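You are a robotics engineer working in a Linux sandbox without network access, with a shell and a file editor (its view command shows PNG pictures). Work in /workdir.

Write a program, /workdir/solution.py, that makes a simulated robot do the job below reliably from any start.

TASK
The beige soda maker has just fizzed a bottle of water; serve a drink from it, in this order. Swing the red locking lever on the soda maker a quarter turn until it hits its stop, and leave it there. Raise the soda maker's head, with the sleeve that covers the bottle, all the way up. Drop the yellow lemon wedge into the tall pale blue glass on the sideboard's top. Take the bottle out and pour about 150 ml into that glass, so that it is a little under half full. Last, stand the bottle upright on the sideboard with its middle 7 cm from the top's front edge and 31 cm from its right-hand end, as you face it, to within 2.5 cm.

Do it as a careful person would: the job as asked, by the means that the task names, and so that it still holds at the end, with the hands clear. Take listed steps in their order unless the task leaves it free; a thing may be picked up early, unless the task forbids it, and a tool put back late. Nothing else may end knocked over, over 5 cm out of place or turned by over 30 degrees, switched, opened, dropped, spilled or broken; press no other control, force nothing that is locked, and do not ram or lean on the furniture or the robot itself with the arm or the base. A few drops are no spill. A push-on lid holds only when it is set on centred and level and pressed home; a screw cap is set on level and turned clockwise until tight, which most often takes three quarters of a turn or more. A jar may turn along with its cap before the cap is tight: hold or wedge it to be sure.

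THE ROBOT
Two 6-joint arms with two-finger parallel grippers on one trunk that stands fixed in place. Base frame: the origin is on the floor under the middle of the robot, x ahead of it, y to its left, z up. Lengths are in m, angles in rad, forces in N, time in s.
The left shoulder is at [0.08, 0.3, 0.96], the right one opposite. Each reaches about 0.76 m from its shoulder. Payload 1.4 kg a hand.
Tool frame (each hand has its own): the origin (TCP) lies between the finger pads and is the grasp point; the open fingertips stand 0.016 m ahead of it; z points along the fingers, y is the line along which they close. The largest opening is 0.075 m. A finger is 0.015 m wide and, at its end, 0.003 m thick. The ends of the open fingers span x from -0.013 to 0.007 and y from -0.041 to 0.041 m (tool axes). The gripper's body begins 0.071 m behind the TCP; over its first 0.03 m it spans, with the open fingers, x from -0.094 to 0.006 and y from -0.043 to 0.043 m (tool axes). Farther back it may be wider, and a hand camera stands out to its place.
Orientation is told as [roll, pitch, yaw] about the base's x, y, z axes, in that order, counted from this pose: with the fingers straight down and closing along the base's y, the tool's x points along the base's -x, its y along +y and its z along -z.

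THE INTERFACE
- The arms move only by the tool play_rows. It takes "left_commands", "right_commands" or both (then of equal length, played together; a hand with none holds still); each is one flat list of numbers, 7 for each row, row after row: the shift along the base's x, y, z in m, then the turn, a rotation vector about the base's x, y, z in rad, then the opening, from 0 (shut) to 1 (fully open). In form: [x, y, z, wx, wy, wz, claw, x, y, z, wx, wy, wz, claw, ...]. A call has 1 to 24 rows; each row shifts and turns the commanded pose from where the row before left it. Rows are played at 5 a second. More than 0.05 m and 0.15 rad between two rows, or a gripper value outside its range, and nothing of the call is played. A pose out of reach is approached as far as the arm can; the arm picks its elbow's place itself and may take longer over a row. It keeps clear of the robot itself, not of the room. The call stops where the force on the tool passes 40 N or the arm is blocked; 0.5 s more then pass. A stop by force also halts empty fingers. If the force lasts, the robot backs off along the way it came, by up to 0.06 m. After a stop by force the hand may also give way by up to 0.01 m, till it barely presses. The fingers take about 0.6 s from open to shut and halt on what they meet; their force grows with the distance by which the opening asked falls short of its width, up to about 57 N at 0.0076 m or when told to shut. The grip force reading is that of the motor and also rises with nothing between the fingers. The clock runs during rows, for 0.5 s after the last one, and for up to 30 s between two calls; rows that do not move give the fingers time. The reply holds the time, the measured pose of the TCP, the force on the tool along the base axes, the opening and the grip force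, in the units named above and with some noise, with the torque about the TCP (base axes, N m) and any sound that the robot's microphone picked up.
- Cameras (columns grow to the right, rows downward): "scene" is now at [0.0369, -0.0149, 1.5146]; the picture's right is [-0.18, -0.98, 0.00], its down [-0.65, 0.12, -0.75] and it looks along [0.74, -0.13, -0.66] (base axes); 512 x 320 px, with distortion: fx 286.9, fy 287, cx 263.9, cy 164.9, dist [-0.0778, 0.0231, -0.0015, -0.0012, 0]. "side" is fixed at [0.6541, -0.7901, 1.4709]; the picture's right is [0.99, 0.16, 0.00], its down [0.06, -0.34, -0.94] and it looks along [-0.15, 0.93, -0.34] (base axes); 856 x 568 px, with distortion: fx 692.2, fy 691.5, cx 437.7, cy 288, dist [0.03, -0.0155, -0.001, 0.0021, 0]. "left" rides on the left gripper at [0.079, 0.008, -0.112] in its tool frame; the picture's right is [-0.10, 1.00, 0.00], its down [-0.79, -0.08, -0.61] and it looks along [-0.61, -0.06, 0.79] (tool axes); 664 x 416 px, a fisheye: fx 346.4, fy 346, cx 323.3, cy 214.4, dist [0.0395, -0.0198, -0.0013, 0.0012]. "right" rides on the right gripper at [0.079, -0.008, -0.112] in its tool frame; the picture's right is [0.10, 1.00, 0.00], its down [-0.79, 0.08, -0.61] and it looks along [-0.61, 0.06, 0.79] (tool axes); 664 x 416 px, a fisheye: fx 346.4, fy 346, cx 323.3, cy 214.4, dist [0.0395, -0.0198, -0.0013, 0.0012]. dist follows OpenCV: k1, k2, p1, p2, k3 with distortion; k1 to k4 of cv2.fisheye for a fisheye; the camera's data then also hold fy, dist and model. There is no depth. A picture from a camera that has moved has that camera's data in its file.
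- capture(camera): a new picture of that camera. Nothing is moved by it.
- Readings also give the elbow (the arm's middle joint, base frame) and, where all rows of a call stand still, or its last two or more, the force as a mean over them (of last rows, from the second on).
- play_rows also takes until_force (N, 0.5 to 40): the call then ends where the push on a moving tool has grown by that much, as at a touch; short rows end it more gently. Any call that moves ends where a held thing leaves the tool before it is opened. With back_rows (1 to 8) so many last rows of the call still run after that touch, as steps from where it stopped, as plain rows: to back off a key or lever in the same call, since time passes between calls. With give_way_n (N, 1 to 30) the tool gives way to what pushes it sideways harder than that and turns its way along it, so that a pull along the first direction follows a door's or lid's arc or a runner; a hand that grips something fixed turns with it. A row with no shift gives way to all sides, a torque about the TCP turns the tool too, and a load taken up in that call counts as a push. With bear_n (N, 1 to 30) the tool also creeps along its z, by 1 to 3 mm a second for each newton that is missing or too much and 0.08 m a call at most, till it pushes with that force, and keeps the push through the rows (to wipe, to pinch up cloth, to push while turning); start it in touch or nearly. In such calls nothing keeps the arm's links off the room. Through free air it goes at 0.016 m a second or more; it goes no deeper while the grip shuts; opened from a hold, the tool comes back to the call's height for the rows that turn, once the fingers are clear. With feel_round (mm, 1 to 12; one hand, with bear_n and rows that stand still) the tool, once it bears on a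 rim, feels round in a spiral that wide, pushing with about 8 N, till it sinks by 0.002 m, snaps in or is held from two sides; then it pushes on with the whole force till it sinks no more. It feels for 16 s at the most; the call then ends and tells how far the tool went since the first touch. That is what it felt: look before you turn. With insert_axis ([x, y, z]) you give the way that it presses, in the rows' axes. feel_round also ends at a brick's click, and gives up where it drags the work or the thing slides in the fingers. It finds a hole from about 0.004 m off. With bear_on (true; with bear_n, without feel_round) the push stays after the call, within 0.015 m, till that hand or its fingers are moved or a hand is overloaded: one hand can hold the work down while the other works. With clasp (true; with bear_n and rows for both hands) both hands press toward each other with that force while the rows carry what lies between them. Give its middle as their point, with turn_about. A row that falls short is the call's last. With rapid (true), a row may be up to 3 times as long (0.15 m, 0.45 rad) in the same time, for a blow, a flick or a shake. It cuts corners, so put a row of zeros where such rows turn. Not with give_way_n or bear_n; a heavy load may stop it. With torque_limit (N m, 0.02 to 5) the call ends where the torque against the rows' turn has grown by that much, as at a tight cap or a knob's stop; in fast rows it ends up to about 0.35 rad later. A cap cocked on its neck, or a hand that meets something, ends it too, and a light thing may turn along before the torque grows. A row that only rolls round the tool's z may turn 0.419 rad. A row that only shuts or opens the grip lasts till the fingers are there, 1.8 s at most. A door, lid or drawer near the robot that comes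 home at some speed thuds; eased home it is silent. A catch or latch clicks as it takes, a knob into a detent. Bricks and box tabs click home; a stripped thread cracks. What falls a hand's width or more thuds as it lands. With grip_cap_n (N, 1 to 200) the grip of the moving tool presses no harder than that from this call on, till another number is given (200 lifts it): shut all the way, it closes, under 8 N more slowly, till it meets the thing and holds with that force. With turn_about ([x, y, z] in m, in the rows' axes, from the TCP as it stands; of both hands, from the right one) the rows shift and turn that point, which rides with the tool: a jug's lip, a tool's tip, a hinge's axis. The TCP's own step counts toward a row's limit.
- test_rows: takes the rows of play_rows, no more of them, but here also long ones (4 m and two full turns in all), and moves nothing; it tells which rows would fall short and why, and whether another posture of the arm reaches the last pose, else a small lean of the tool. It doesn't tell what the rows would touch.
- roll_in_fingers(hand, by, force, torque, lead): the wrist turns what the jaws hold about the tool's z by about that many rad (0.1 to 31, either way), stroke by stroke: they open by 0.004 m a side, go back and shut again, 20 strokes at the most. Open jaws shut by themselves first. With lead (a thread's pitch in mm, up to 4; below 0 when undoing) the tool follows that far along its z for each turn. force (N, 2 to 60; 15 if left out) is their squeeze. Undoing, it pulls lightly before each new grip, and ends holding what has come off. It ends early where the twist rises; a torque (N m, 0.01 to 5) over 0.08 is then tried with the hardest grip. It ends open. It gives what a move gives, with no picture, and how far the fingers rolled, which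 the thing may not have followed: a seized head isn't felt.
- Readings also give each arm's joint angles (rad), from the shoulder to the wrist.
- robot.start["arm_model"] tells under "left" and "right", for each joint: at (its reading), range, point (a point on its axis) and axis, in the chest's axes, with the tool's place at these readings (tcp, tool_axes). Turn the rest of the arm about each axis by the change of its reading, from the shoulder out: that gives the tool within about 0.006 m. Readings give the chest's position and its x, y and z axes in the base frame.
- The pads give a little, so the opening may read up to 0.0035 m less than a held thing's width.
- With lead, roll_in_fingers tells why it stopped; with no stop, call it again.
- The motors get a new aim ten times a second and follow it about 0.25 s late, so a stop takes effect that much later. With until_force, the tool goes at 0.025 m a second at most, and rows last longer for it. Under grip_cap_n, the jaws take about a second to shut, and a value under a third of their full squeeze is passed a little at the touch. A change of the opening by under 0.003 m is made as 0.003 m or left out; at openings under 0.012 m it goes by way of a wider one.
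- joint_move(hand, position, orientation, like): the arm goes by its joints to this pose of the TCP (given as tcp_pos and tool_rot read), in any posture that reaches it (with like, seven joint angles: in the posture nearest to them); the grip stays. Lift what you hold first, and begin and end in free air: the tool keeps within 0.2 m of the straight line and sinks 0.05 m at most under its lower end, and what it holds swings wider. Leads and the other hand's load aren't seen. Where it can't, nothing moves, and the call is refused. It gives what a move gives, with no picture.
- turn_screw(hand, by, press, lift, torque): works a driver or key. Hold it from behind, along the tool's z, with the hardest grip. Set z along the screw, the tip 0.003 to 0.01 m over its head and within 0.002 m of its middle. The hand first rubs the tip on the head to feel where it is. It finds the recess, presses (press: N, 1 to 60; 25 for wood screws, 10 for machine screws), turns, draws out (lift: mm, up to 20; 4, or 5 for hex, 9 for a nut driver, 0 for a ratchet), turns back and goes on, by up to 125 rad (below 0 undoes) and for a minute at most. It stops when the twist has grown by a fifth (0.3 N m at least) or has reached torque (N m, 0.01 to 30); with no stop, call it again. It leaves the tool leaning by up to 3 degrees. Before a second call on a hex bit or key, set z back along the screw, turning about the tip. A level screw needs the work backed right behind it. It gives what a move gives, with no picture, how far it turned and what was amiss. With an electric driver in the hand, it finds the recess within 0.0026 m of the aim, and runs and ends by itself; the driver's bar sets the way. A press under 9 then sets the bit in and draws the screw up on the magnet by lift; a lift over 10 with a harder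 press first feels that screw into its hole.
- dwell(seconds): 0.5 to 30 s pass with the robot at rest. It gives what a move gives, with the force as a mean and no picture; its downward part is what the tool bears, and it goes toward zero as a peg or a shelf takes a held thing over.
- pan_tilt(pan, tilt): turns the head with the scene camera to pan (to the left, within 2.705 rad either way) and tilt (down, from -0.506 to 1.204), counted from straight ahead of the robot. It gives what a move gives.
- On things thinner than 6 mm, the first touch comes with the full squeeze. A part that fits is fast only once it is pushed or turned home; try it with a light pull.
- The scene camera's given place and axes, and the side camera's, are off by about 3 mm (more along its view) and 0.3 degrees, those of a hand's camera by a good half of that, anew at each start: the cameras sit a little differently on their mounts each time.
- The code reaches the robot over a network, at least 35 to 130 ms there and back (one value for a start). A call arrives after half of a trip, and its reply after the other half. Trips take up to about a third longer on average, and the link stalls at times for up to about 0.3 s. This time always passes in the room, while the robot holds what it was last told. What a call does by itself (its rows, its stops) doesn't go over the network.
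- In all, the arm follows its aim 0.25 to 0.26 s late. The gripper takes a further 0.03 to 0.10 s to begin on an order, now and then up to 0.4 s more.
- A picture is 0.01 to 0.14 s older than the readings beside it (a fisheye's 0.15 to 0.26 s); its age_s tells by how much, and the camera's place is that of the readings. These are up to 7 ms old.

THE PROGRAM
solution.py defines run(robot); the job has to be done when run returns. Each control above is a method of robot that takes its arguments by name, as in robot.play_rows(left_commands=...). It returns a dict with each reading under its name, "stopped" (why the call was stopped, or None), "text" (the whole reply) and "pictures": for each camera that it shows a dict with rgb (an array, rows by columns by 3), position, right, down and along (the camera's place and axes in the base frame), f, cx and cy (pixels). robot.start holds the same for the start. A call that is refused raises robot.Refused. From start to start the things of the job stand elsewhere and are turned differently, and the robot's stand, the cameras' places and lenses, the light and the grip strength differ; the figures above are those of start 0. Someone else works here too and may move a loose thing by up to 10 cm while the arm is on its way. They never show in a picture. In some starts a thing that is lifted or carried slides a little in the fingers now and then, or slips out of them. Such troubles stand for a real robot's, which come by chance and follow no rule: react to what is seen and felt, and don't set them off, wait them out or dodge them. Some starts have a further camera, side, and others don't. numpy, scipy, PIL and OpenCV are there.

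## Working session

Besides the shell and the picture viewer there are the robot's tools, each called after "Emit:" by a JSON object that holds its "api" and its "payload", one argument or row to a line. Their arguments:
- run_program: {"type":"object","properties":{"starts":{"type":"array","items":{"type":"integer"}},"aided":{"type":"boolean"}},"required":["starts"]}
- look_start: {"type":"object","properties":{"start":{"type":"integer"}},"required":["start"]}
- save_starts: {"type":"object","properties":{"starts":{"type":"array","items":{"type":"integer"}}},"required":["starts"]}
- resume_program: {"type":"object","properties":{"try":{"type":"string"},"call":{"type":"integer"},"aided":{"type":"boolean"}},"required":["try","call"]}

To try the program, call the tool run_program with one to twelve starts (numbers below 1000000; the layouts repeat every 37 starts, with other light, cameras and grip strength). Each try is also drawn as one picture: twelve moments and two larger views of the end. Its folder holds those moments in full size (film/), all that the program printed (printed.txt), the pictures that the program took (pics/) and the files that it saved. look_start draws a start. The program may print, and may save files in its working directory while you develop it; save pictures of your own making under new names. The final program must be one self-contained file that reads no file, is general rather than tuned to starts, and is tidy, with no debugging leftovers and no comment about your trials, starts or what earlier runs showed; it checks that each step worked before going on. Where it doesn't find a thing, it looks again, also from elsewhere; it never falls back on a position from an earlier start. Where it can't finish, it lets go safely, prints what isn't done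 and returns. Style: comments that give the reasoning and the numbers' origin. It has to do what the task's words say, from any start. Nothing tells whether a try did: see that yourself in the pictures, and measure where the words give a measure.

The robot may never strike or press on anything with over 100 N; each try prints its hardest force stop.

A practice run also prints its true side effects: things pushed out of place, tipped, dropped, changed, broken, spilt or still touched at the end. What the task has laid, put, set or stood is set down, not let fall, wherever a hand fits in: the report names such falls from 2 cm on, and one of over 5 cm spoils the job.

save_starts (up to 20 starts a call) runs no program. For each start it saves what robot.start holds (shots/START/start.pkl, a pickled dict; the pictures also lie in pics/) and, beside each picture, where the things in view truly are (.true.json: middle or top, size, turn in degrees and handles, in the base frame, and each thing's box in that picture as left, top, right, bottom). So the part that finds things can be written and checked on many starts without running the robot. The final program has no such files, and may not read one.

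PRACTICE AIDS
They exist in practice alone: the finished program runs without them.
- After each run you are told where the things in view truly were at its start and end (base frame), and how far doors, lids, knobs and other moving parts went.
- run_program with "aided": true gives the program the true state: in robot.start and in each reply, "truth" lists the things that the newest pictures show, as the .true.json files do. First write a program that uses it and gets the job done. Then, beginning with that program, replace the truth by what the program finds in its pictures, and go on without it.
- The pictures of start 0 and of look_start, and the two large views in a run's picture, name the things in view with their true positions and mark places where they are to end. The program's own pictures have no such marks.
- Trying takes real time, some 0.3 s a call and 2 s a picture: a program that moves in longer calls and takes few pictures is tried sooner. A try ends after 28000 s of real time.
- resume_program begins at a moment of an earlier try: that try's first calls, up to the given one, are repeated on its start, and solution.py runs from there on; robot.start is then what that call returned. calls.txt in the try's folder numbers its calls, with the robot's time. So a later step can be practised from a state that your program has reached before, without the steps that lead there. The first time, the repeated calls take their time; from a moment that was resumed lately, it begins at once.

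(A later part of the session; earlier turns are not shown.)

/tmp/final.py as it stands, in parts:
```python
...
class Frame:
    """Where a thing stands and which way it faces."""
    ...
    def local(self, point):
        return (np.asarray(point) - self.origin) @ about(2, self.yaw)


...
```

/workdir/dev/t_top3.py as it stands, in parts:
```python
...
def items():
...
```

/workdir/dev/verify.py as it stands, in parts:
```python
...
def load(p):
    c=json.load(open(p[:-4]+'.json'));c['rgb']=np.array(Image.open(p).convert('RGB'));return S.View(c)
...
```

View /workdir/v/a.png

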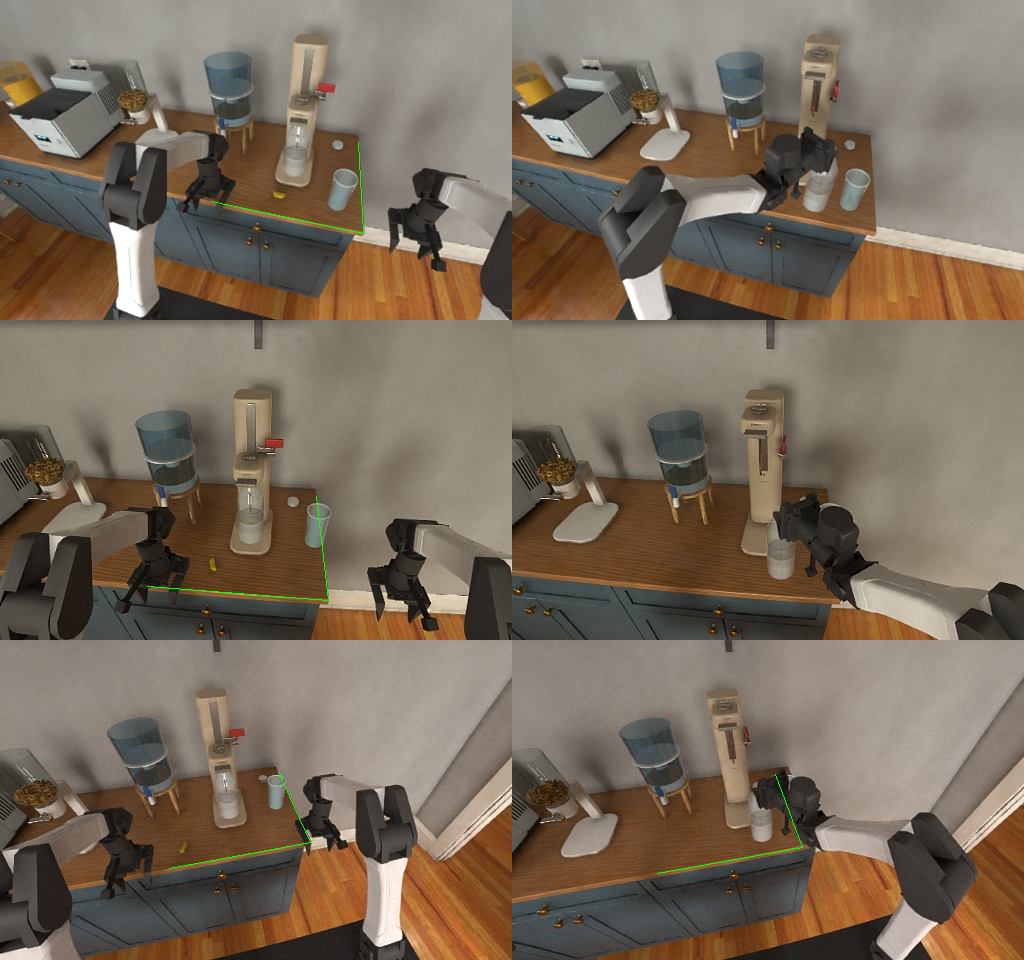

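Emit:
{"api": "run_program", "payload": {
  "starts": [579,580,581,582,583,584,585,586,587,588,589,590]
}}

```text
start 579: the program ran to its end; ended at 218 s after 154 calls; force stops 0; side effects: none; picture: runs/057_start579/film.png
truly, at the start (base frame, m): soda maker catch middle [0.627, -0.038, 1.176], turned to 0.0 degrees (shut 0.0, open 90.0); soda maker head middle [0.63, 0.035, 1.132], slid to 0.135 (shut 0.0, open 0.138); lemon wedge middle [0.549, 0.2, 0.867], turned 72.0 degrees; tall glass middle [0.491, 0.003, 0.925], turned -36.0 degrees; soda bottle middle [0.629, 0.035, 0.989], turned 135.0 degrees; sideboard top [0.969, 0.671, 0.86], turned 135.0 degrees; lid middle [0.566, -0.212, 0.868], turned 135.0 degrees; linen cupboard drawer middle [0.583, 0.124, 0.733], slid to 0.0 (shut 0.0, open 0.304); filter spigot middle [0.805, 0.228, 1.044], turned to 0.0 degrees (shut 0.0, open 60.0); soda maker middle [0.661, 0.003, 1.08], turned -135.0 degrees; fizz button middle [0.633, 0.032, 1.159], slid to -0.0 (shut 0.0, open 0.003)
truly, at the end (base frame, m): soda maker catch middle [0.619, -0.037, 1.176], turned to 90.0 degrees (shut 0.0, open 90.0); soda maker head middle [0.628, 0.035, 1.267], slid to 0.0001 (shut 0.0, open 0.138); lemon wedge middle [0.485, -0.002, 0.876], turned 113.0 degrees; tall glass middle [0.491, 0.003, 0.925], turned -36.0 degrees; soda bottle middle [0.475, 0.176, 0.975], turned 150.0 degrees; sideboard top [0.969, 0.671, 0.86], turned 135.0 degrees
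truly, parts that move: soda maker catch turns from 0 (shut) to 90 (open) degrees: 0 at the start, 0 to 90 on the way, 90 at the end; soda maker head slides from 0 (shut) to 138 (open) mm: 135 at the start, 0 to 135 on the way, 0.1 at the end; linen cupboard drawer slides from 0 (shut) to 304 (open) mm: 0 at the start, 0 to 0 on the way, 0 at the end; filter spigot turns from 0 (shut) to 60 (open) degrees: 0 at the start, 0 to 0 on the way, 0 at the end; fizz button slides from 0 (shut) to 3 (open) mm: -0 at the start, -0 to -0 on the way, -0 at the end

start 580: the program ran to its end; ended at 180 s after 124 calls; force stops 0; side effects: none; picture: runs/057_start580/film.png
truly, at the start (base frame, m): soda maker catch middle [0.658, -0.21, 1.176], turned to 0.0 degrees (shut 0.0, open 90.0); soda maker head middle [0.661, -0.138, 1.132], slid to 0.135 (shut 0.0, open 0.138); lemon wedge middle [0.635, 0.124, 0.867], turned -160.0 degrees; tall glass middle [0.359, -0.231, 0.925], turned 45.0 degrees; soda bottle middle [0.66, -0.137, 0.989], turned 135.0 degrees; sideboard top [0.969, 0.53, 0.86], turned 135.0 degrees; lid middle [0.566, -0.354, 0.868], turned 135.0 degrees; soda maker middle [0.692, -0.169, 1.08], turned -135.0 degrees; linen cupboard drawer middle [0.583, -0.017, 0.733], slid to 0.0 (shut 0.0, open 0.304); fizz button middle [0.664, -0.141, 1.159], slid to -0.0 (shut 0.0, open 0.003)
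truly, at the end (base frame, m): soda maker catch middle [0.65, -0.21, 1.176], turned to 90.0 degrees (shut 0.0, open 90.0); soda maker head middle [0.657, -0.138, 1.267], slid to 0.0001 (shut 0.0, open 0.138); lemon wedge middle [0.357, -0.241, 0.876], turned 150.0 degrees; tall glass middle [0.359, -0.231, 0.925], turned 45.0 degrees; soda bottle middle [0.481, 0.025, 0.975], turned 153.0 degrees; sideboard top [0.969, 0.53, 0.86], turned 135.0 degrees
truly, parts that move: soda maker catch turns from 0 (shut) to 90 (open) degrees: 0 at the start, 0 to 90 on the way, 90 at the end; soda maker head slides from 0 (shut) to 138 (open) mm: 135 at the start, 0 to 135 on the way, 0.1 at the end; linen cupboard drawer slides from 0 (shut) to 304 (open) mm: 0 at the start, 0 to 0 on the way, 0 at the end; fizz button slides from 0 (shut) to 3 (open) mm: -0 at the start, -0 to -0 on the way, -0 at the end; filter spigot turns from 0 (shut) to 60 (open) degrees: 0 at the start, 0 to 0 on the way, 0 at the end; dispenser knob turns from 0 (shut) to 360 (open) degrees: 0 at the start, 0 to 0 on the way, 0 at the end

start 581: the program ran to its end; ended at 300 s after 192 calls; force stops 0; side effects: none; picture: runs/057_start581/film.png
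truly, at the start (base frame, m): soda maker catch middle [0.706, 0.094, 1.176], turned to 0.0 degrees (shut 0.0, open 90.0); soda maker head middle [0.657, 0.147, 1.132], slid to 0.135 (shut 0.0, open 0.138); lemon wedge middle [0.539, 0.343, 0.867], turned -99.0 degrees; tall glass middle [0.723, -0.079, 0.925], turned -112.0 degrees; soda bottle middle [0.656, 0.147, 0.989], turned 180.0 degrees; filter spigot middle [0.644, 0.407, 1.044], turned to 0.0 degrees (shut 0.0, open 60.0); linen cupboard drawer middle [0.624, 0.1, 0.733], slid to 0.0 (shut 0.0, open 0.304); water filter middle [0.734, 0.407, 0.99], turned -90.0 degrees; dispenser knob middle [0.606, 0.62, 1.026], turned to 0.0 degrees (shut 0.0, open 360.0); fizz button middle [0.661, 0.147, 1.159], slid to -0.0 (shut 0.0, open 0.003); soda maker middle [0.701, 0.147, 1.08], turned -90.0 degrees; cereal dispenser middle [0.676, 0.62, 1.035], turned -90.0 degrees; filter reservoir middle [0.756, 0.407, 1.145], turned -90.0 degrees
truly, at the end (base frame, m): soda maker catch middle [0.694, 0.083, 1.176], turned to 90.0 degrees (shut 0.0, open 90.0); soda maker head middle [0.648, 0.14, 1.267], slid to 0.0001 (shut 0.0, open 0.138); lemon wedge middle [0.728, -0.087, 0.876], turned -154.0 degrees; tall glass middle [0.723, -0.079, 0.925], turned -112.0 degrees; soda bottle middle [0.518, 0.067, 0.975], turned 175.0 degrees; sideboard top [0.511, 0.76, 0.86], turned -180.0 degrees; dispenser knob middle [0.606, 0.62, 1.026], turned to 0.0 degrees (shut 0.0, open 360.0); ice button middle [0.502, 0.91, 0.96], slid to -0.0 (shut 0.0, open 0.003); filter spigot middle [0.644, 0.407, 1.044], turned to 0.0 degrees (shut 0.0, open 60.0)
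truly, parts that move: soda maker catch turns from 0 (shut) to 90 (open) degrees: 0 at the start, 0 to 90 on the way, 90 at the end; soda maker head slides from 0 (shut) to 138 (open) mm: 135 at the start, 0 to 135 on the way, 0.1 at the end; filter spigot turns from 0 (shut) to 60 (open) degrees: 0 at the start, 0 to 0 on the way, 0 at the end; linen cupboard drawer slides from 0 (shut) to 304 (open) mm: 0 at the start, 0 to 0 on the way, 0 at the end; dispenser knob turns from 0 (shut) to 360 (open) degrees: 0 at the start, 0 to 0 on the way, 0 at the end; fizz button slides from 0 (shut) to 3 (open) mm: -0 at the start, -0 to -0 on the way, -0 at the end; ice button slides from 0 (shut) to 3 (open) mm: -0 at the start, -0 to -0 on the way, -0 at the end

start 582: the program ran to its end; ended at 261 s after 190 calls; force stops 0; side effects: none; picture: runs/057_start582/film.png
truly, at the start (base frame, m): soda maker catch middle [0.757, 0.117, 1.176], turned to 0.0 degrees (shut 0.0, open 90.0); soda maker head middle [0.708, 0.17, 1.132], slid to 0.135 (shut 0.0, open 0.138); lemon wedge middle [0.517, 0.205, 0.867], turned 89.0 degrees; tall glass middle [0.552, -0.04, 0.925], turned -84.0 degrees; soda bottle middle [0.707, 0.17, 0.989], turned 180.0 degrees; sideboard top [0.511, 0.86, 0.86], turned -180.0 degrees; linen cupboard drawer middle [0.624, 0.2, 0.733], slid to 0.0 (shut 0.0, open 0.304); filter spigot middle [0.695, 0.43, 1.044], turned to 0.0 degrees (shut 0.0, open 60.0); fizz button middle [0.712, 0.17, 1.159], slid to -0.0 (shut 0.0, open 0.003); water filter middle [0.785, 0.43, 0.99], turned -90.0 degrees
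truly, at the end (base frame, m): soda maker catch middle [0.753, 0.109, 1.176], turned to 90.0 degrees (shut 0.0, open 90.0); soda maker head middle [0.707, 0.167, 1.267], slid to 0.0001 (shut 0.0, open 0.138); lemon wedge middle [0.549, -0.043, 0.876], turned -172.0 degrees; tall glass middle [0.552, -0.04, 0.925], turned -84.0 degrees; soda bottle middle [0.512, 0.153, 0.975], turned 177.0 degrees; sideboard top [0.511, 0.86, 0.86], turned -180.0 degrees; dispenser knob middle [0.606, 0.72, 1.026], turned to 0.0 degrees (shut 0.0, open 360.0)
truly, parts that move: soda maker catch turns from 0 (shut) to 90 (open) degrees: 0 at the start, 0 to 90 on the way, 90 at the end; soda maker head slides from 0 (shut) to 138 (open) mm: 135 at the start, 0 to 135 on the way, 0.1 at the end; linen cupboard drawer slides from 0 (shut) to 304 (open) mm: 0 at the start, 0 to 0 on the way, 0 at the end; filter spigot turns from 0 (shut) to 60 (open) degrees: 0 at the start, 0 to 0 on the way, 0 at the end; fizz button slides from 0 (shut) to 3 (open) mm: -0 at the start, -0 to -0 on the way, -0 at the end; dispenser knob turns from 0 (shut) to 360 (open) degrees: 0 at the start, 0 to 0 on the way, 0 at the end

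start 583: the program ran to its end; ended at 210 s after 148 calls; force stops 0; side effects: none; picture: runs/057_start583/film.png
truly, at the start (base frame, m): soda maker catch middle [0.706, 0.047, 1.176], turned to 0.0 degrees (shut 0.0, open 90.0); soda maker head middle [0.657, 0.1, 1.132], slid to 0.135 (shut 0.0, open 0.138); lemon wedge middle [0.563, 0.143, 0.867], turned 94.0 degrees; tall glass middle [0.631, -0.101, 0.925], turned -98.0 degrees; soda bottle middle [0.656, 0.1, 0.989], turned 180.0 degrees; sideboard top [0.511, 0.71, 0.86], turned -180.0 degrees; filter spigot middle [0.644, 0.36, 1.044], turned to 0.0 degrees (shut 0.0, open 60.0); linen cupboard drawer middle [0.624, 0.05, 0.733], slid to 0.0 (shut 0.0, open 0.304); dispenser knob middle [0.606, 0.57, 1.026], turned to 0.0 degrees (shut 0.0, open 360.0); water filter middle [0.734, 0.36, 0.99], turned -90.0 degrees; cereal dispenser middle [0.676, 0.57, 1.035], turned -90.0 degrees; fizz button middle [0.661, 0.1, 1.159], slid to -0.0 (shut 0.0, open 0.003); filter reservoir middle [0.756, 0.36, 1.145], turned -90.0 degrees; soda maker middle [0.701, 0.1, 1.08], turned -90.0 degrees
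truly, at the end (base frame, m): soda maker catch middle [0.698, 0.042, 1.176], turned to 90.0 degrees (shut 0.0, open 90.0); soda maker head middle [0.653, 0.1, 1.267], slid to 0.0002 (shut 0.0, open 0.138); lemon wedge middle [0.626, -0.103, 0.876], turned -35.0 degrees; tall glass middle [0.631, -0.101, 0.925], turned -98.0 degrees; soda bottle middle [0.516, 0.029, 0.975], turned 167.0 degrees; sideboard top [0.511, 0.71, 0.86], turned -180.0 degrees; dispenser knob middle [0.606, 0.57, 1.026], turned to 0.0 degrees (shut 0.0, open 360.0); ice button middle [0.502, 0.86, 0.96], slid to -0.0 (shut 0.0, open 0.003); filter spigot middle [0.644, 0.36, 1.044], turned to 0.0 degrees (shut 0.0, open 60.0); cereal dispenser middle [0.676, 0.57, 1.035], turned -90.0 degrees
truly, parts that move: soda maker catch turns from 0 (shut) to 90 (open) degrees: 0 at the start, 0 to 90 on the way, 90 at the end; soda maker head slides from 0 (shut) to 138 (open) mm: 135 at the start, 0 to 135 on the way, 0.2 at the end; filter spigot turns from 0 (shut) to 60 (open) degrees: 0 at the start, 0 to 0 on the way, 0 at the end; linen cupboard drawer slides from 0 (shut) to 304 (open) mm: 0 at the start, 0 to 0 on the way, 0 at the end; dispenser knob turns from 0 (shut) to 360 (open) degrees: 0 at the start, 0 to 0 on the way, 0 at the end; fizz button slides from 0 (shut) to 3 (open) mm: -0 at the start, -0 to -0 on the way, -0 at the end; ice button slides from 0 (shut) to 3 (open) mm: -0 at the start, -0 to -0 on the way, -0 at the end

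start 584: the program ran to its end; ended at 193 s after 145 calls; force stops 0; side effects: none; picture: runs/057_start584/film.png
truly, at the start (base frame, m): soda maker catch middle [0.706, 0.032, 1.176], turned to 0.0 degrees (shut 0.0, open 90.0); soda maker head middle [0.657, 0.085, 1.132], slid to 0.135 (shut 0.0, open 0.138); lemon wedge middle [0.512, 0.323, 0.867], turned -36.0 degrees; tall glass middle [0.576, -0.115, 0.925], turned 34.0 degrees; soda bottle middle [0.656, 0.085, 0.989], turned 180.0 degrees; sideboard top [0.511, 0.71, 0.86], turned -180.0 degrees; filter spigot middle [0.644, 0.345, 1.044], turned to 0.0 degrees (shut 0.0, open 60.0); linen cupboard drawer middle [0.624, 0.05, 0.733], slid to 0.0 (shut 0.0, open 0.304); dispenser knob middle [0.606, 0.57, 1.026], turned to 0.0 degrees (shut 0.0, open 360.0); water filter middle [0.734, 0.345, 0.99], turned -90.0 degrees; cereal dispenser middle [0.676, 0.57, 1.035], turned -90.0 degrees; fizz button middle [0.661, 0.085, 1.159], slid to -0.0 (shut 0.0, open 0.003); filter reservoir middle [0.756, 0.345, 1.145], turned -90.0 degrees
truly, at the end (base frame, m): soda maker catch middle [0.699, 0.027, 1.176], turned to 90.0 degrees (shut 0.0, open 90.0); soda maker head middle [0.654, 0.085, 1.267], slid to 0.0001 (shut 0.0, open 0.138); lemon wedge middle [0.575, -0.121, 0.876], turned -35.0 degrees; tall glass middle [0.576, -0.115, 0.925], turned 34.0 degrees; soda bottle middle [0.517, 0.01, 0.975], turned 170.0 degrees; sideboard top [0.511, 0.71, 0.86], turned -180.0 degrees; dispenser knob middle [0.606, 0.57, 1.026], turned to 0.0 degrees (shut 0.0, open 360.0); cereal dispenser middle [0.676, 0.57, 1.035], turned -90.0 degrees; filter spigot middle [0.644, 0.345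, 1.044], turned to 0.0 degrees (shut 0.0, open 60.0)
truly, parts that move: soda maker catch turns from 0 (shut) to 90 (open) degrees: 0 at the start, 0 to 90 on the way, 90 at the end; soda maker head slides from 0 (shut) to 138 (open) mm: 135 at the start, 0 to 135 on the way, 0.1 at the end; filter spigot turns from 0 (shut) to 60 (open) degrees: 0 at the start, 0 to 0 on the way, 0 at the end; linen cupboard drawer slides from 0 (shut) to 304 (open) mm: 0 at the start, 0 to 0 on the way, 0 at the end; dispenser knob turns from 0 (shut) to 360 (open) degrees: 0 at the start, 0 to 0 on the way, 0 at the end; fizz button slides from 0 (shut) to 3 (open) mm: -0 at the start, -0 to -0 on the way, -0 at the end; ice button slides from 0 (shut) to 3 (open) mm: -0 at the start, -0 to -0 on the way, -0 at the end; china cupboard drawer slides from 0 (shut) to 304 (open) mm: 0 at the start, 0 to 0 on the way, 0 at the end

start 585: the program ran to its end; ended at 181 s after 123 calls; force stops 0; side effects: none; picture: runs/057_start585/film.png
truly, at the start (base frame, m): soda maker catch middle [0.706, -0.062, 1.176], turned to 0.0 degrees (shut 0.0, open 90.0); soda maker head middle [0.657, -0.009, 1.132], slid to 0.135 (shut 0.0, open 0.138); lemon wedge middle [0.503, 0.196, 0.867], turned 60.0 degrees; tall glass middle [0.508, -0.194, 0.925], turned -126.0 degrees; soda bottle middle [0.656, -0.009, 0.989], turned 180.0 degrees; filter spigot middle [0.644, 0.251, 1.044], turned to 0.0 degrees (shut 0.0, open 60.0); linen cupboard drawer middle [0.624, 0.1, 0.733], slid to 0.0 (shut 0.0, open 0.304); water filter middle [0.734, 0.251, 0.99], turned -90.0 degrees; filter reservoir middle [0.756, 0.251, 1.145], turned -90.0 degrees; cereal dispenser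 middle [0.676, 0.62, 1.035], turned -90.0 degrees
truly, at the end (base frame, m): soda maker catch middle [0.699, -0.069, 1.176], turned to 90.0 degrees (shut 0.0, open 90.0); soda maker head middle [0.652, -0.013, 1.267], slid to 0.0001 (shut 0.0, open 0.138); lemon wedge middle [0.513, -0.195, 0.876], turned -7.0 degrees; tall glass middle [0.508, -0.194, 0.925], turned -126.0 degrees; soda bottle middle [0.517, 0.065, 0.975], turned -165.0 degrees; cereal dispenser middle [0.676, 0.62, 1.035], turned -90.0 degrees; filter spigot middle [0.644, 0.251, 1.044], turned to 0.0 degrees (shut 0.0, open 60.0)
truly, parts that move: soda maker catch turns from 0 (shut) to 90 (open) degrees: 0 at the start, 0 to 90 on the way, 90 at the end; soda maker head slides from 0 (shut) to 138 (open) mm: 135 at the start, 0 to 135 on the way, 0.1 at the end; filter spigot turns from 0 (shut) to 60 (open) degrees: 0 at the start, 0 to 0 on the way, 0 at the end; linen cupboard drawer slides from 0 (shut) to 304 (open) mm: 0 at the start, 0 to 0 on the way, 0 at the end; fizz button slides from 0 (shut) to 3 (open) mm: -0 at the start, -0 to -0 on the way, -0 at the end; dispenser knob turns from 0 (shut) to 360 (open) degrees: 0 at the start, 0 to 0 on the way, 0 at the end; ice button slides from 0 (shut) to 3 (open) mm: -0 at the start, -0 to -0 on the way, -0 at the end

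start 586: the program ran to its end; ended at 186 s after 135 calls; force stops 0; side effects: none; picture: runs/057_start586/film.png
truly, at the start (base frame, m): soda maker catch middle [0.706, 0.055, 1.176], turned to 0.0 degrees (shut 0.0, open 90.0); soda maker head middle [0.657, 0.108, 1.132], slid to 0.135 (shut 0.0, open 0.138); lemon wedge middle [0.5, 0.146, 0.867], turned -166.0 degrees; tall glass middle [0.478, -0.081, 0.925], turned 86.0 degrees; soda bottle middle [0.656, 0.108, 0.989], turned 180.0 degrees; sideboard top [0.511, 0.71, 0.86], turned -180.0 degrees; filter spigot middle [0.644, 0.368, 1.044], turned to 0.0 degrees (shut 0.0, open 60.0); linen cupboard drawer middle [0.624, 0.05, 0.733], slid to 0.0 (shut 0.0, open 0.304); dispenser knob middle [0.606, 0.57, 1.026], turned to 0.0 degrees (shut 0.0, open 360.0); water filter middle [0.734, 0.368, 0.99], turned -90.0 degrees; cereal dispenser middle [0.676, 0.57, 1.035], turned -90.0 degrees; fizz button middle [0.661, 0.108, 1.159], slid to -0.0 (shut 0.0, open 0.003); filter reservoir middle [0.756, 0.368, 1.145], turned -90.0 degrees; soda maker middle [0.701, 0.108, 1.08], turned -90.0 degrees
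truly, at the end (base frame, m): soda maker catch middle [0.697, 0.05, 1.176], turned to 90.0 degrees (shut 0.0, open 90.0); soda maker head middle [0.652, 0.108, 1.267], slid to 0.0001 (shut 0.0, open 0.138); lemon wedge middle [0.476, -0.088, 0.876], turned 164.0 degrees; tall glass middle [0.478, -0.081, 0.925], turned 86.0 degrees; soda bottle middle [0.516, 0.023, 0.975], turned 166.0 degrees; sideboard top [0.511, 0.71, 0.86], turned -180.0 degrees; dispenser knob middle [0.606, 0.57, 1.026], turned to 0.0 degrees (shut 0.0, open 360.0); filter spigot middle [0.644, 0.368, 1.044], turned to 0.0 degrees (shut 0.0, open 60.0); cereal dispenser middle [0.676, 0.57, 1.035], turned -90.0 degrees
truly, parts that move: soda maker catch turns from 0 (shut) to 90 (open) degrees: 0 at the start, 0 to 90 on the way, 90 at the end; soda maker head slides from 0 (shut) to 138 (open) mm: 135 at the start, 0 to 135 on the way, 0.1 at the end; filter spigot turns from 0 (shut) to 60 (open) degrees: 0 at the start, 0 to 0 on the way, 0 at the end; linen cupboard drawer slides from 0 (shut) to 304 (open) mm: 0 at the start, 0 to 0 on the way, 0 at the end; dispenser knob turns from 0 (shut) to 360 (open) degrees: 0 at the start, 0 to 0 on the way, 0 at the end; fizz button slides from 0 (shut) to 3 (open) mm: -0 at the start, -0 to -0 on the way, -0 at the end; ice button slides from 0 (shut) to 3 (open) mm: -0 at the start, -0 to -0 on the way, -0 at the end

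start 587: the program ran to its end; ended at 181 s after 138 calls; force stops 0; side effects: none; picture: runs/057_start587/film.png
truly, at the start (base frame, m): soda maker catch middle [0.706, 0.008, 1.176], turned to 0.0 degrees (shut 0.0, open 90.0); soda maker head middle [0.657, 0.061, 1.132], slid to 0.135 (shut 0.0, open 0.138); lemon wedge middle [0.512, 0.126, 0.867], turned -153.0 degrees; tall glass middle [0.578, -0.266, 0.925], turned -115.0 degrees; soda bottle middle [0.656, 0.061, 0.989], turned 180.0 degrees; sideboard top [0.511, 0.66, 0.86], turned -180.0 degrees; filter spigot middle [0.644, 0.321, 1.044], turned to 0.0 degrees (shut 0.0, open 60.0); dispenser knob middle [0.606, 0.52, 1.026], turned to 0.0 degrees (shut 0.0, open 360.0); water filter middle [0.734, 0.321, 0.99], turned -90.0 degrees; cereal dispenser middle [0.676, 0.52, 1.035], turned -90.0 degrees; linen cupboard drawer middle [0.624, 0.0, 0.733], slid to 0.0 (shut 0.0, open 0.304); filter reservoir middle [0.756, 0.321, 1.145], turned -90.0 degrees; fizz button middle [0.661, 0.061, 1.159], slid to -0.0 (shut 0.0, open 0.003)
truly, at the end (base frame, m): soda maker catch middle [0.696, 0.004, 1.176], turned to 90.0 degrees (shut 0.0, open 90.0); soda maker head middle [0.653, 0.063, 1.267], slid to 0.0001 (shut 0.0, open 0.138); lemon wedge middle [0.58, -0.26, 0.876], turned 179.0 degrees; tall glass middle [0.578, -0.266, 0.925], turned -115.0 degrees; soda bottle middle [0.529, -0.035, 0.975], turned 167.0 degrees; sideboard top [0.511, 0.66, 0.86], turned -180.0 degrees; dispenser knob middle [0.606, 0.52, 1.026], turned to 0.0 degrees (shut 0.0, open 360.0); ice button middle [0.502, 0.81, 0.96], slid to -0.0 (shut 0.0, open 0.003); ice maker lid middle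 [0.607, 0.87, 1.065], turned to -0.0 degrees (shut 0.0, open 86.0); cereal dispenser middle [0.676, 0.52, 1.035], turned -90.0 degrees
truly, parts that move: soda maker catch turns from 0 (shut) to 90 (open) degrees: 0 at the start, 0 to 90 on the way, 90 at the end; soda maker head slides from 0 (shut) to 138 (open) mm: 135 at the start, 0 to 135 on the way, 0.1 at the end; filter spigot turns from 0 (shut) to 60 (open) degrees: 0 at the start, 0 to 0 on the way, 0 at the end; dispenser knob turns from 0 (shut) to 360 (open) degrees: 0 at the start, 0 to 0 on the way, 0 at the end; linen cupboard drawer slides from 0 (shut) to 304 (open) mm: 0 at the start, 0 to 0 on the way, 0 at the end; fizz button slides from 0 (shut) to 3 (open) mm: -0 at the start, -0 to -0 on the way, -0 at the end; ice maker lid turns from 0 (shut) to 86 (open) degrees: -0 at the start, -0 to -0 on the way, -0 at the end; ice button slides from 0 (shut) to 3 (open) mm: -0 at the start, -0 to -0 on the way, -0 at the end

start 588: the program ran to its end; ended at 268 s after 200 calls; force stops 0; side effects: none; picture: runs/057_start588/film.png
truly, at the start (base frame, m): soda maker catch middle [0.671, -0.082, 1.176], turned to 0.0 degrees (shut 0.0, open 90.0); soda maker head middle [0.674, -0.009, 1.132], slid to 0.135 (shut 0.0, open 0.138); lemon wedge middle [0.706, 0.146, 0.867], turned 135.0 degrees; tall glass middle [0.463, -0.097, 0.925], turned 92.0 degrees; soda bottle middle [0.673, -0.008, 0.989], turned 135.0 degrees; sideboard top [0.969, 0.671, 0.86], turned 135.0 degrees; lid middle [0.566, -0.212, 0.868], turned 135.0 degrees; linen cupboard drawer middle [0.583, 0.124, 0.733], slid to 0.0 (shut 0.0, open 0.304)
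truly, at the end (base frame, m): soda maker catch middle [0.662, -0.081, 1.176], turned to 90.0 degrees (shut 0.0, open 90.0); soda maker head middle [0.67, -0.008, 1.267], slid to 0.0001 (shut 0.0, open 0.138); lemon wedge middle [0.458, -0.106, 0.876], turned 148.0 degrees; tall glass middle [0.463, -0.097, 0.925], turned 91.0 degrees; soda bottle middle [0.472, 0.175, 0.975], turned 123.0 degrees; sideboard top [0.969, 0.671, 0.86], turned 135.0 degrees
truly, parts that move: soda maker catch turns from 0 (shut) to 90 (open) degrees: 0 at the start, 0 to 90 on the way, 90 at the end; soda maker head slides from 0 (shut) to 138 (open) mm: 135 at the start, 0 to 135 on the way, 0.1 at the end; linen cupboard drawer slides from 0 (shut) to 304 (open) mm: 0 at the start, 0 to 0 on the way, 0 at the end; fizz button slides from 0 (shut) to 3 (open) mm: -0 at the start, -0 to -0 on the way, -0 at the end; filter spigot turns from 0 (shut) to 60 (open) degrees: 0 at the start, 0 to 0 on the way, 0 at the end; dispenser knob turns from 0 (shut) to 360 (open) degrees: 0 at the start, 0 to 0 on the way, 0 at the end

start 589: the program ran to its end; ended at 183 s after 129 calls; force stops 0; side effects: none; picture: runs/057_start589/film.png
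truly, at the start (base frame, m): soda maker catch middle [0.658, -0.069, 1.176], turned to 0.0 degrees (shut 0.0, open 90.0); soda maker head middle [0.661, 0.004, 1.132], slid to 0.135 (shut 0.0, open 0.138); lemon wedge middle [0.694, 0.159, 0.867], turned 135.0 degrees; tall glass middle [0.441, -0.049, 0.925], turned -102.0 degrees; soda bottle middle [0.66, 0.004, 0.989], turned 135.0 degrees; sideboard top [0.969, 0.671, 0.86], turned 135.0 degrees; lid middle [0.566, -0.212, 0.868], turned 135.0 degrees; linen cupboard drawer middle [0.583, 0.124, 0.733], slid to 0.0 (shut 0.0, open 0.304); soda maker middle [0.692, -0.028, 1.08], turned -135.0 degrees
truly, at the end (base frame, m): soda maker catch middle [0.651, -0.068, 1.176], turned to 90.0 degrees (shut 0.0, open 90.0); soda maker head middle [0.659, 0.004, 1.267], slid to 0.0001 (shut 0.0, open 0.138); lemon wedge middle [0.444, -0.053, 0.876], turned 139.0 degrees; tall glass middle [0.441, -0.049, 0.925], turned -101.0 degrees; soda bottle middle [0.48, 0.171, 0.975], turned 146.0 degrees; sideboard top [0.969, 0.671, 0.86], turned 135.0 degrees
truly, parts that move: soda maker catch turns from 0 (shut) to 90 (open) degrees: 0 at the start, 0 to 90 on the way, 90 at the end; soda maker head slides from 0 (shut) to 138 (open) mm: 135 at the start, 0 to 135 on the way, 0.1 at the end; linen cupboard drawer slides from 0 (shut) to 304 (open) mm: 0 at the start, 0 to 0 on the way, 0 at the end; fizz button slides from 0 (shut) to 3 (open) mm: -0 at the start, -0 to -0 on the way, -0 at the end; filter spigot turns from 0 (shut) to 60 (open) degrees: 0 at the start, 0 to 0 on the way, 0 at the end; dispenser knob turns from 0 (shut) to 360 (open) degrees: 0 at the start, 0 to 0 on the way, 0 at the end

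start 590: the program ran to its end; ended at 213 s after 145 calls; force stops 0; side effects: none; picture: runs/057_start590/film.png
truly, at the start (base frame, m): soda maker catch middle [0.674, -0.085, 1.176], turned to 0.0 degrees (shut 0.0, open 90.0); soda maker head middle [0.677, -0.012, 1.132], slid to 0.135 (shut 0.0, open 0.138); lemon wedge middle [0.585, 0.179, 0.867], turned -83.0 degrees; tall glass middle [0.433, -0.054, 0.925], turned -148.0 degrees; soda bottle middle [0.677, -0.012, 0.989], turned 135.0 degrees; sideboard top [1.04, 0.6, 0.86], turned 135.0 degrees; lid middle [0.636, -0.283, 0.868], turned 135.0 degrees; linen cupboard drawer middle [0.653, 0.054, 0.733], slid to 0.0 (shut 0.0, open 0.304)
truly, at the end (base frame, m): soda maker catch middle [0.667, -0.085, 1.176], turned to 90.0 degrees (shut 0.0, open 90.0); soda maker head middle [0.675, -0.012, 1.267], slid to 0.0001 (shut 0.0, open 0.138); lemon wedge middle [0.428, -0.061, 0.876], turned -43.0 degrees; tall glass middle [0.433, -0.054, 0.925], turned -148.0 degrees; soda bottle middle [0.55, 0.1, 0.975], turned 141.0 degrees; sideboard top [1.04, 0.6, 0.86], turned 135.0 degrees
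truly, parts that move: soda maker catch turns from 0 (shut) to 90 (open) degrees: 0 at the start, 0 to 90 on the way, 90 at the end; soda maker head slides from 0 (shut) to 138 (open) mm: 135 at the start, 0 to 135 on the way, 0.1 at the end; linen cupboard drawer slides from 0 (shut) to 304 (open) mm: 0 at the start, 0 to 0 on the way, 0 at the end; fizz button slides from 0 (shut) to 3 (open) mm: -0 at the start, -0 to -0 on the way, -0 at the end; filter spigot turns from 0 (shut) to 60 (open) degrees: 0 at the start, 0 to 0 on the way, 0 at the end
```

```bash
cd /workdir && python3 dev/verify.py 057
python3 - <<'E'
import sys,pickle;sys.path.insert(0,'/workdir/dev');import lib as S,numpy as np
L=pickle.load(open('/workdir/dev/layouts.pkl','rb'))
B={579:(.475,.176),580:(.481,.025),581:(.518,.067),582:(.512,.153),583:(.516,.029),584:(.517,.01),585:(.517,.065),586:(.516,.023),587:(.529,-.035),588:(.472,.175),589:(.48,.171),590:(.55,.1)}
for n,b in B.items():
    e=S.Frame(*L[n%37]['top']).local([*b,0])[:2]-[.07,.31];print(n,(e*1000).round(),round(np.linalg.norm(e)*1000),end=' | ')
E
echo; head -30 runs/057_start588/calls.txt | cut -c1-200; for d in runs/05[567]_*; do c=$(grep -ci "stopped\|left the tool\|blocked" $d/calls.txt); [ $c != 0 ] && echo $d $c; done
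```

```text
579 bottle 377 -> 246 = 131; glass 148 ml (score 0.17, fit 0.76) 156_left.png printed: 
580 bottle 382 -> 234 = 148; glass 157 ml (score 0.17, fit 0.75) 127_right.png printed: 
581 bottle 377 -> 256 = 122; glass 144 ml (score 0.17, fit 0.67) 196_right.png printed: 
582 bottle 377 -> 260 = 117; glass 141 ml (score 0.17, fit 0.71) 174_left.png printed: 
583 bottle 380 -> 260 = 119; glass 144 ml (score 0.17, fit 0.75) 151_left.png printed: 
584 bottle 370 -> 251 = 119; glass 145 ml (score 0.17, fit 0.65) 153_right.png printed: 
585 bottle 385 -> 239 = 146; glass 157 ml (score 0.18, fit 0.71) 126_right.png printed: 
586 bottle 377 -> 253 = 124; glass 144 ml (score 0.17, fit 0.77) 135_left.png printed: 
587 bottle 382 -> 564 = -182; glass 148 ml (score 0.17, fit 0.65) 143_right.png printed: 
588 bottle 377 -> 244 = 134; glass 145 ml (score 0.17, fit 0.72) 205_left.png printed: 
589 bottle 377 -> 241 = 136; glass 151 ml (score 0.16, fit 0.66) 133_left.png printed: 
590 bottle 382 -> 232 = 151; glass 159 ml (score 0.10, fit 0.60) 153_left.png printed: 
579 [-8. -9.] 12 | 580 [  3. -12.] 13 | 581 [-2. -3.] 3 | 582 [ -8. -17.] 19 | 583 [-4.  9.] 10 | 584 [ -3. -10.] 10 | 585 [-3. -5.] 6 | 586 [-4.  3.] 5 | 587 [ 9. -5.] 10 | 588 [-10. -12.] 16 | 589 [-1. -9.] 9 | 590 [ -2. -10.] 10 | 
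1 0.2 s capture
2 0.8 s capture
3 1.0 s capture
4 1.1 s capture
5 1.3 s capture
6 6.0 s play_rows
7 9.2 s play_rows
8 13.0 s play_rows
9 13.0 s capture
10 15.1 s play_rows
11 15.8 s play_rows
12 15.9 s capture
13 18.2 s play_rows
14 18.9 s play_rows
15 22.9 s play_rows
16 24.6 s play_rows
17 24.7 s capture
18 31.5 s play_rows
19 31.6 s capture
20 35.4 s play_rows
21 35.4 s capture
22 38.0 s play_rows
23 38.8 s play_rows
24 40.6 s play_rows
25 42.0 s play_rows
26 42.9 s play_rows
27 44.2 s play_rows
28 46.0 s play_rows
29 46.1 s capture
30 49.1 s capture
```

View /workdir/v/a.png

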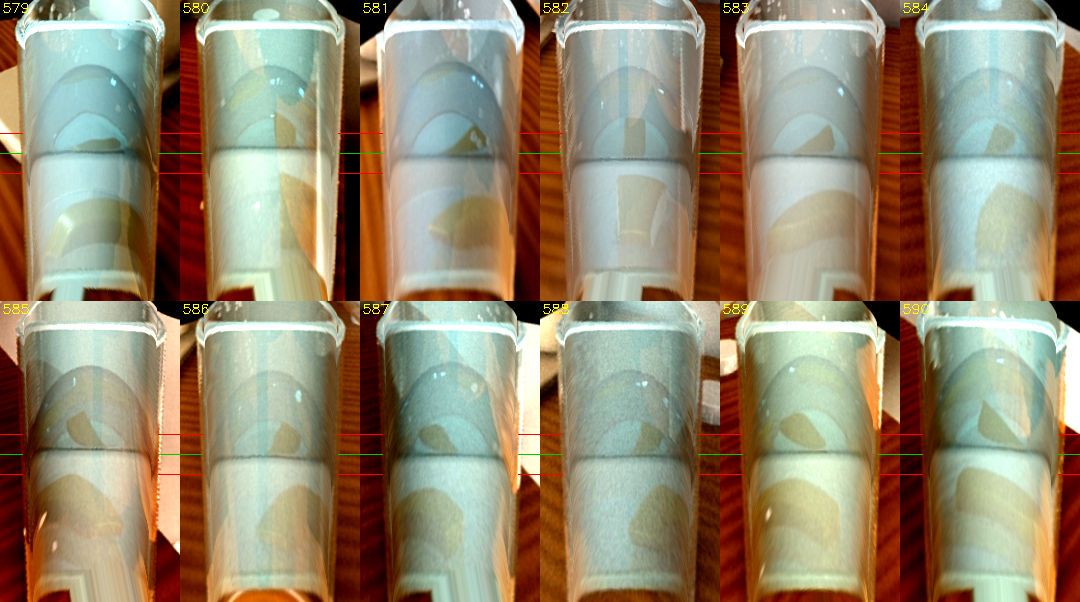

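View /workdir/runs/057_start588/film.png

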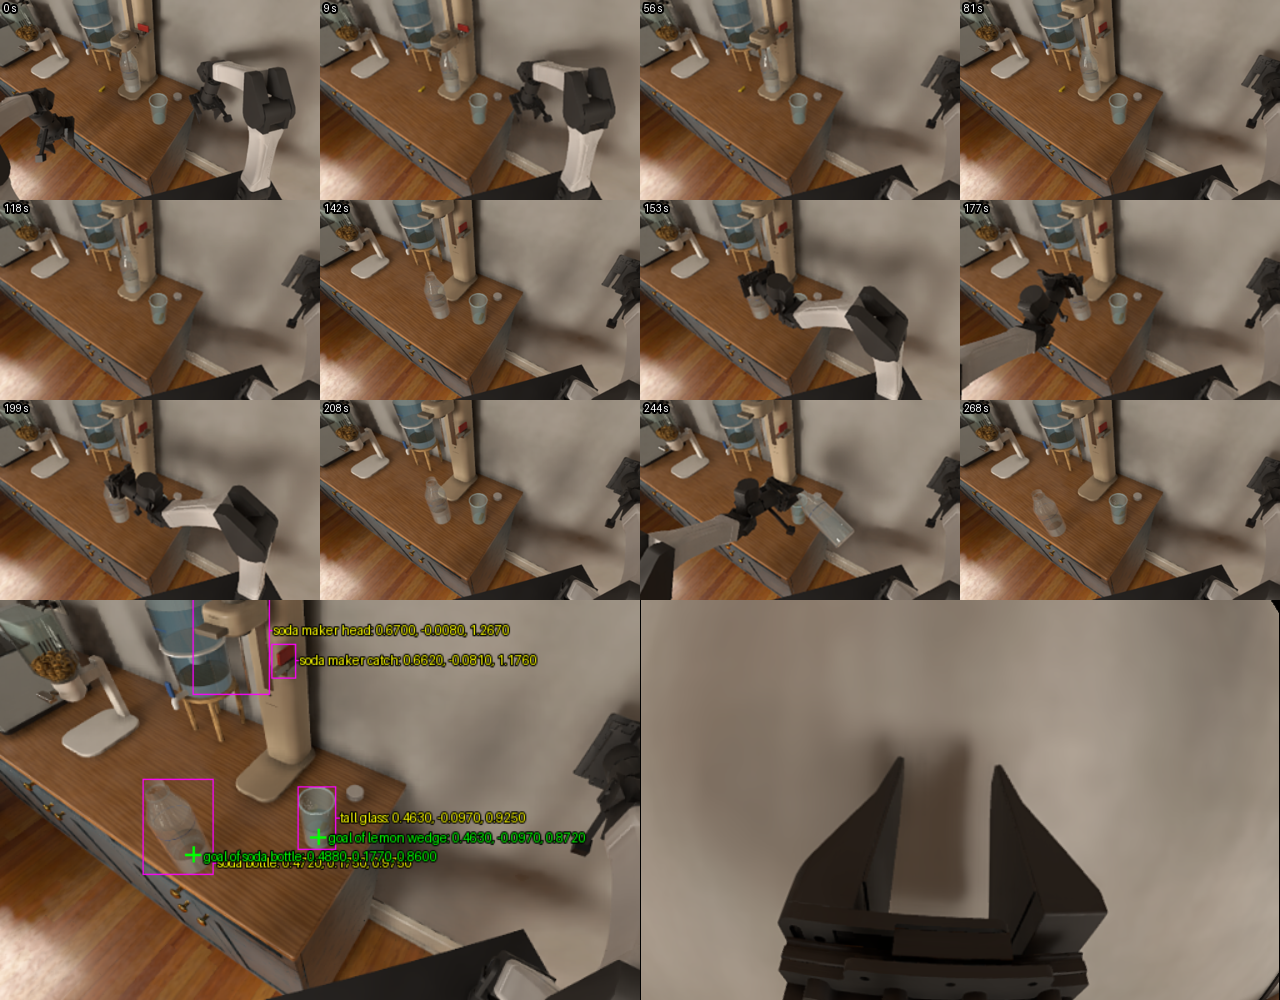

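```bash
cd /workdir && python3 - <<'E'
import glob,os,re
for d in sorted(glob.glob('runs/05[567]_*')):
    P=[os.path.basename(p)[:-4].split('_') for p in sorted(glob.glob(d+'/pics/*.png'))]
    s=''.join(c[0].upper() if c=='scene' else c[0] for _,c in P)
    s=re.sub(r'S{3,}',lambda m:f'[{len(m.group())}]',s)
    print(d[-3:],s)
E
sed -n 75,150p runs/057_start588/calls.txt | awk '{printf "%s:%s%s ", $1,$2,substr($4,1,1)}'; ls runs/057_start588/pics/*.png | xargs -n1 basename | tr '\n' ' '
```

```text
555 lrSs[5]llllllrrrrlll[4]rrrrrSSrrrrrrrrrrrrrrrrrrrrSrrrrrS
556 lrSs[5]rrrrrrrlll[6]lllllSSllllllllllllllllllS
557 lrSs[5]lllllllllllll[4]lllllSSlllllllllllllllllS
558 lrSs[5]lllllllllllll[4]lllllSSll[4]rrrrrrrrrrrrrrrrrrS
559 lrSs[5]rrrrrrrlll[4]lllllSSllllllllllllllllllS
560 lrSs[5]rrrrrrrlll[4]lllllSSrr[7]ll[3]llllllllllllllllllllS
561 lrSs[5]rrrrrrrlll[4]lll[4]lllllSSrrrrrrrrrrrrrrrrrrS
562 lrSs[5]rrrrrrrlll[4]lllllSSllllllllllllllllllS
563 lrSs[5]rrrrrrrlll[4]lllllSSlllllllllllllllllllS
564 lrSs[5]lllllllllllll[4]lll[3]llSSll[6]rr[3]rrrrrrrrrrrrrrrrrS
565 lrSs[5]rrrrrrrrrr[4]lll[4]lllllSSrrrrrrrrrrrrrrrrrrrS
566 lrSs[5]l[3]rr[3]lllllllllllll[4]lll[4]rrrrrSSlllllSrr[3]rrrrrrrrrrrrrrrrrrrSrrrrrS
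567 lrSs[5]rrrrrrrlll[4]lll[4]lllllSSrrrrrrrrrrrrrrrrrrS
568 lrSs[5]l[3]lllllllllllll[4]lllllSSllllllllllllllllllS
569 lrSs[5]rrrrrrrrrr[4]rrrrrSSrrrrrrrrrrrrrrrrrrS
570 lrSs[5]rrrrrrrlll[4]rrrrrSSrr[3]rrrrrrrrrrrrrrrS
571 lrSs[5]rrrrrrrlll[4]lllllSSrrrrrrrrrrrrrrrrrrrS
572 lrSs[5]rrrrrrrrrr[4]rrrrrSSrr[3]rrrrrrrrrrrrrrrrrS
573 lrSs[5]l[3]lllllllllllll[4]lllllSSlllllllllllllllllS
574 lrSs[5]llllllrrrrlll[4]lll[4]lll[3]llSSlllllllllllllllllS
575 lrSs[6]rrrrrrrrrr[4]rrrrrSSrrrrrrrrrrrrrrrrrrrSlllllS
576 lrSs[5]rrrrrrrlll[4]lllllSSllllllllllllllllS
577 lrSs[5]rrrrrrrlll[4]lllllSSlllllllllllllllllllS
578 lrSs[5]rrrrrrrlll[4]rrrrrSSrrrrrrrrrrrrrrrrrrrS
579 lrSs[5]rrr[3]rrrlllllll[4]lllllSSllllllllllllllllllllS
580 lrSs[5]rrrrrrrrrr[4]lllllSSrrrrrrrrrrrrrrrrrrS
581 lrSs[5]l[3]lll[3]lllrrrrlll[4]lllSrrrrrSSrrrrrrrrrrrrrrrrrrrrS
582 lrSs[5]lllllllllllll[4]lllllSSlllllllllllllllllllllSrrrrrS
583 lrSs[5]rrrrrrrlll[4]lll[4]lllllSSllllllllllllllllllS
584 lrSs[5]rrrrrrrlll[4]lllllSSrrrrrrrrrrrrrrrrrrrrrrrrrrS
585 lrSs[5]rrrrrrrrrr[4]lllllSSrrrrrrrrrrrrrrrrrrS
586 lrSs[5]rrrrrrrlll[4]lllllSSlllllllllllllllllS
587 lrSs[6]rrrrrrrlll[4]rrrrrSSrrrrrrrrrrrrrrrrrrrrrS
588 lrSs[5]rrrrrrrlll[4]lllllSSll[4]rr[4]ll[4]rr[4]lllllllllllllllllS
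589 lrSs[5]rrrlllllll[4]lllllSSllllllllllllllllllS
590 lrSs[5]rrr[3]rrrrrrrlll[4]lllllSSlllllllllllllllllllS
75:129.1p 76:129.8p 77:131.4p 78:134.8p 79:136.3j 80:137.6p 81:138.6p 82:142.3p 83:142.4c 84:142.6c 85:143.6c 86:143.7c 87:148.2p 88:148.3c 89:150.3p 90:150.4c 91:152.5p 92:153.3p 93:154.0p 94:154.8p 95:156.3p 96:158.9p 97:160.4p 98:161.5p 99:166.0p 100:166.0c 101:166.3c 102:167.4c 103:167.5c 104:171.2p 105:171.3c 106:173.4p 107:174.2p 108:174.2c 109:176.2p 110:176.9p 111:178.5p 112:180.2p 113:181.7p 114:182.7p 115:186.5p 116:186.6c 117:186.9c 118:187.6c 119:187.7c 120:191.9p 121:192.0c 122:194.2p 123:194.2c 124:196.3p 125:197.0p 126:198.6p 127:200.4p 128:201.7p 129:202.7p 130:207.0p 131:207.1c 132:207.4c 133:208.1c 134:208.2c 135:211.8p 136:211.8c 137:213.9p 138:214.6p 139:215.4p 140:215.4c 141:217.3p 142:218.1p 143:218.8p 144:219.6p 145:221.1p 146:222.9p 147:224.1j 148:224.9j 149:225.7j 150:226.5j 000_left.png 000_right.png 000_scene.png 000_side.png 001_scene.png 002_scene.png 003_scene.png 004_scene.png 005_scene.png 010_right.png 014_right.png 020_right.png 023_right.png 025_right.png 035_right.png 036_right.png 040_left.png 044_left.png 049_left.png 052_scene.png 053_scene.png 054_scene.png 055_scene.png 057_left.png 060_left.png 063_left.png 071_left.png 073_left.png 082_scene.png 083_scene.png 085_left.png 088_left.png 101_scene.png 102_scene.png 103_scene.png 104_scene.png 106_right.png 108_right.png 120_scene.png 121_scene.png 122_scene.png 123_scene.png 125_left.png 128_left.png 138_scene.png 139_scene.png 140_scene.png 141_scene.png 143_right.png 145_right.png 154_scene.png 155_scene.png 156_scene.png 157_scene.png 159_left.png 163_left.png 177_left.png 183_left.png 184_left.png 187_left.png 189_left.png 191_left.png 193_left.png 195_left.png 197_left.png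 199_left.png 201_left.png 205_left.png 218_left.png 219_left.png 222_left.png 227_scene.png 
```

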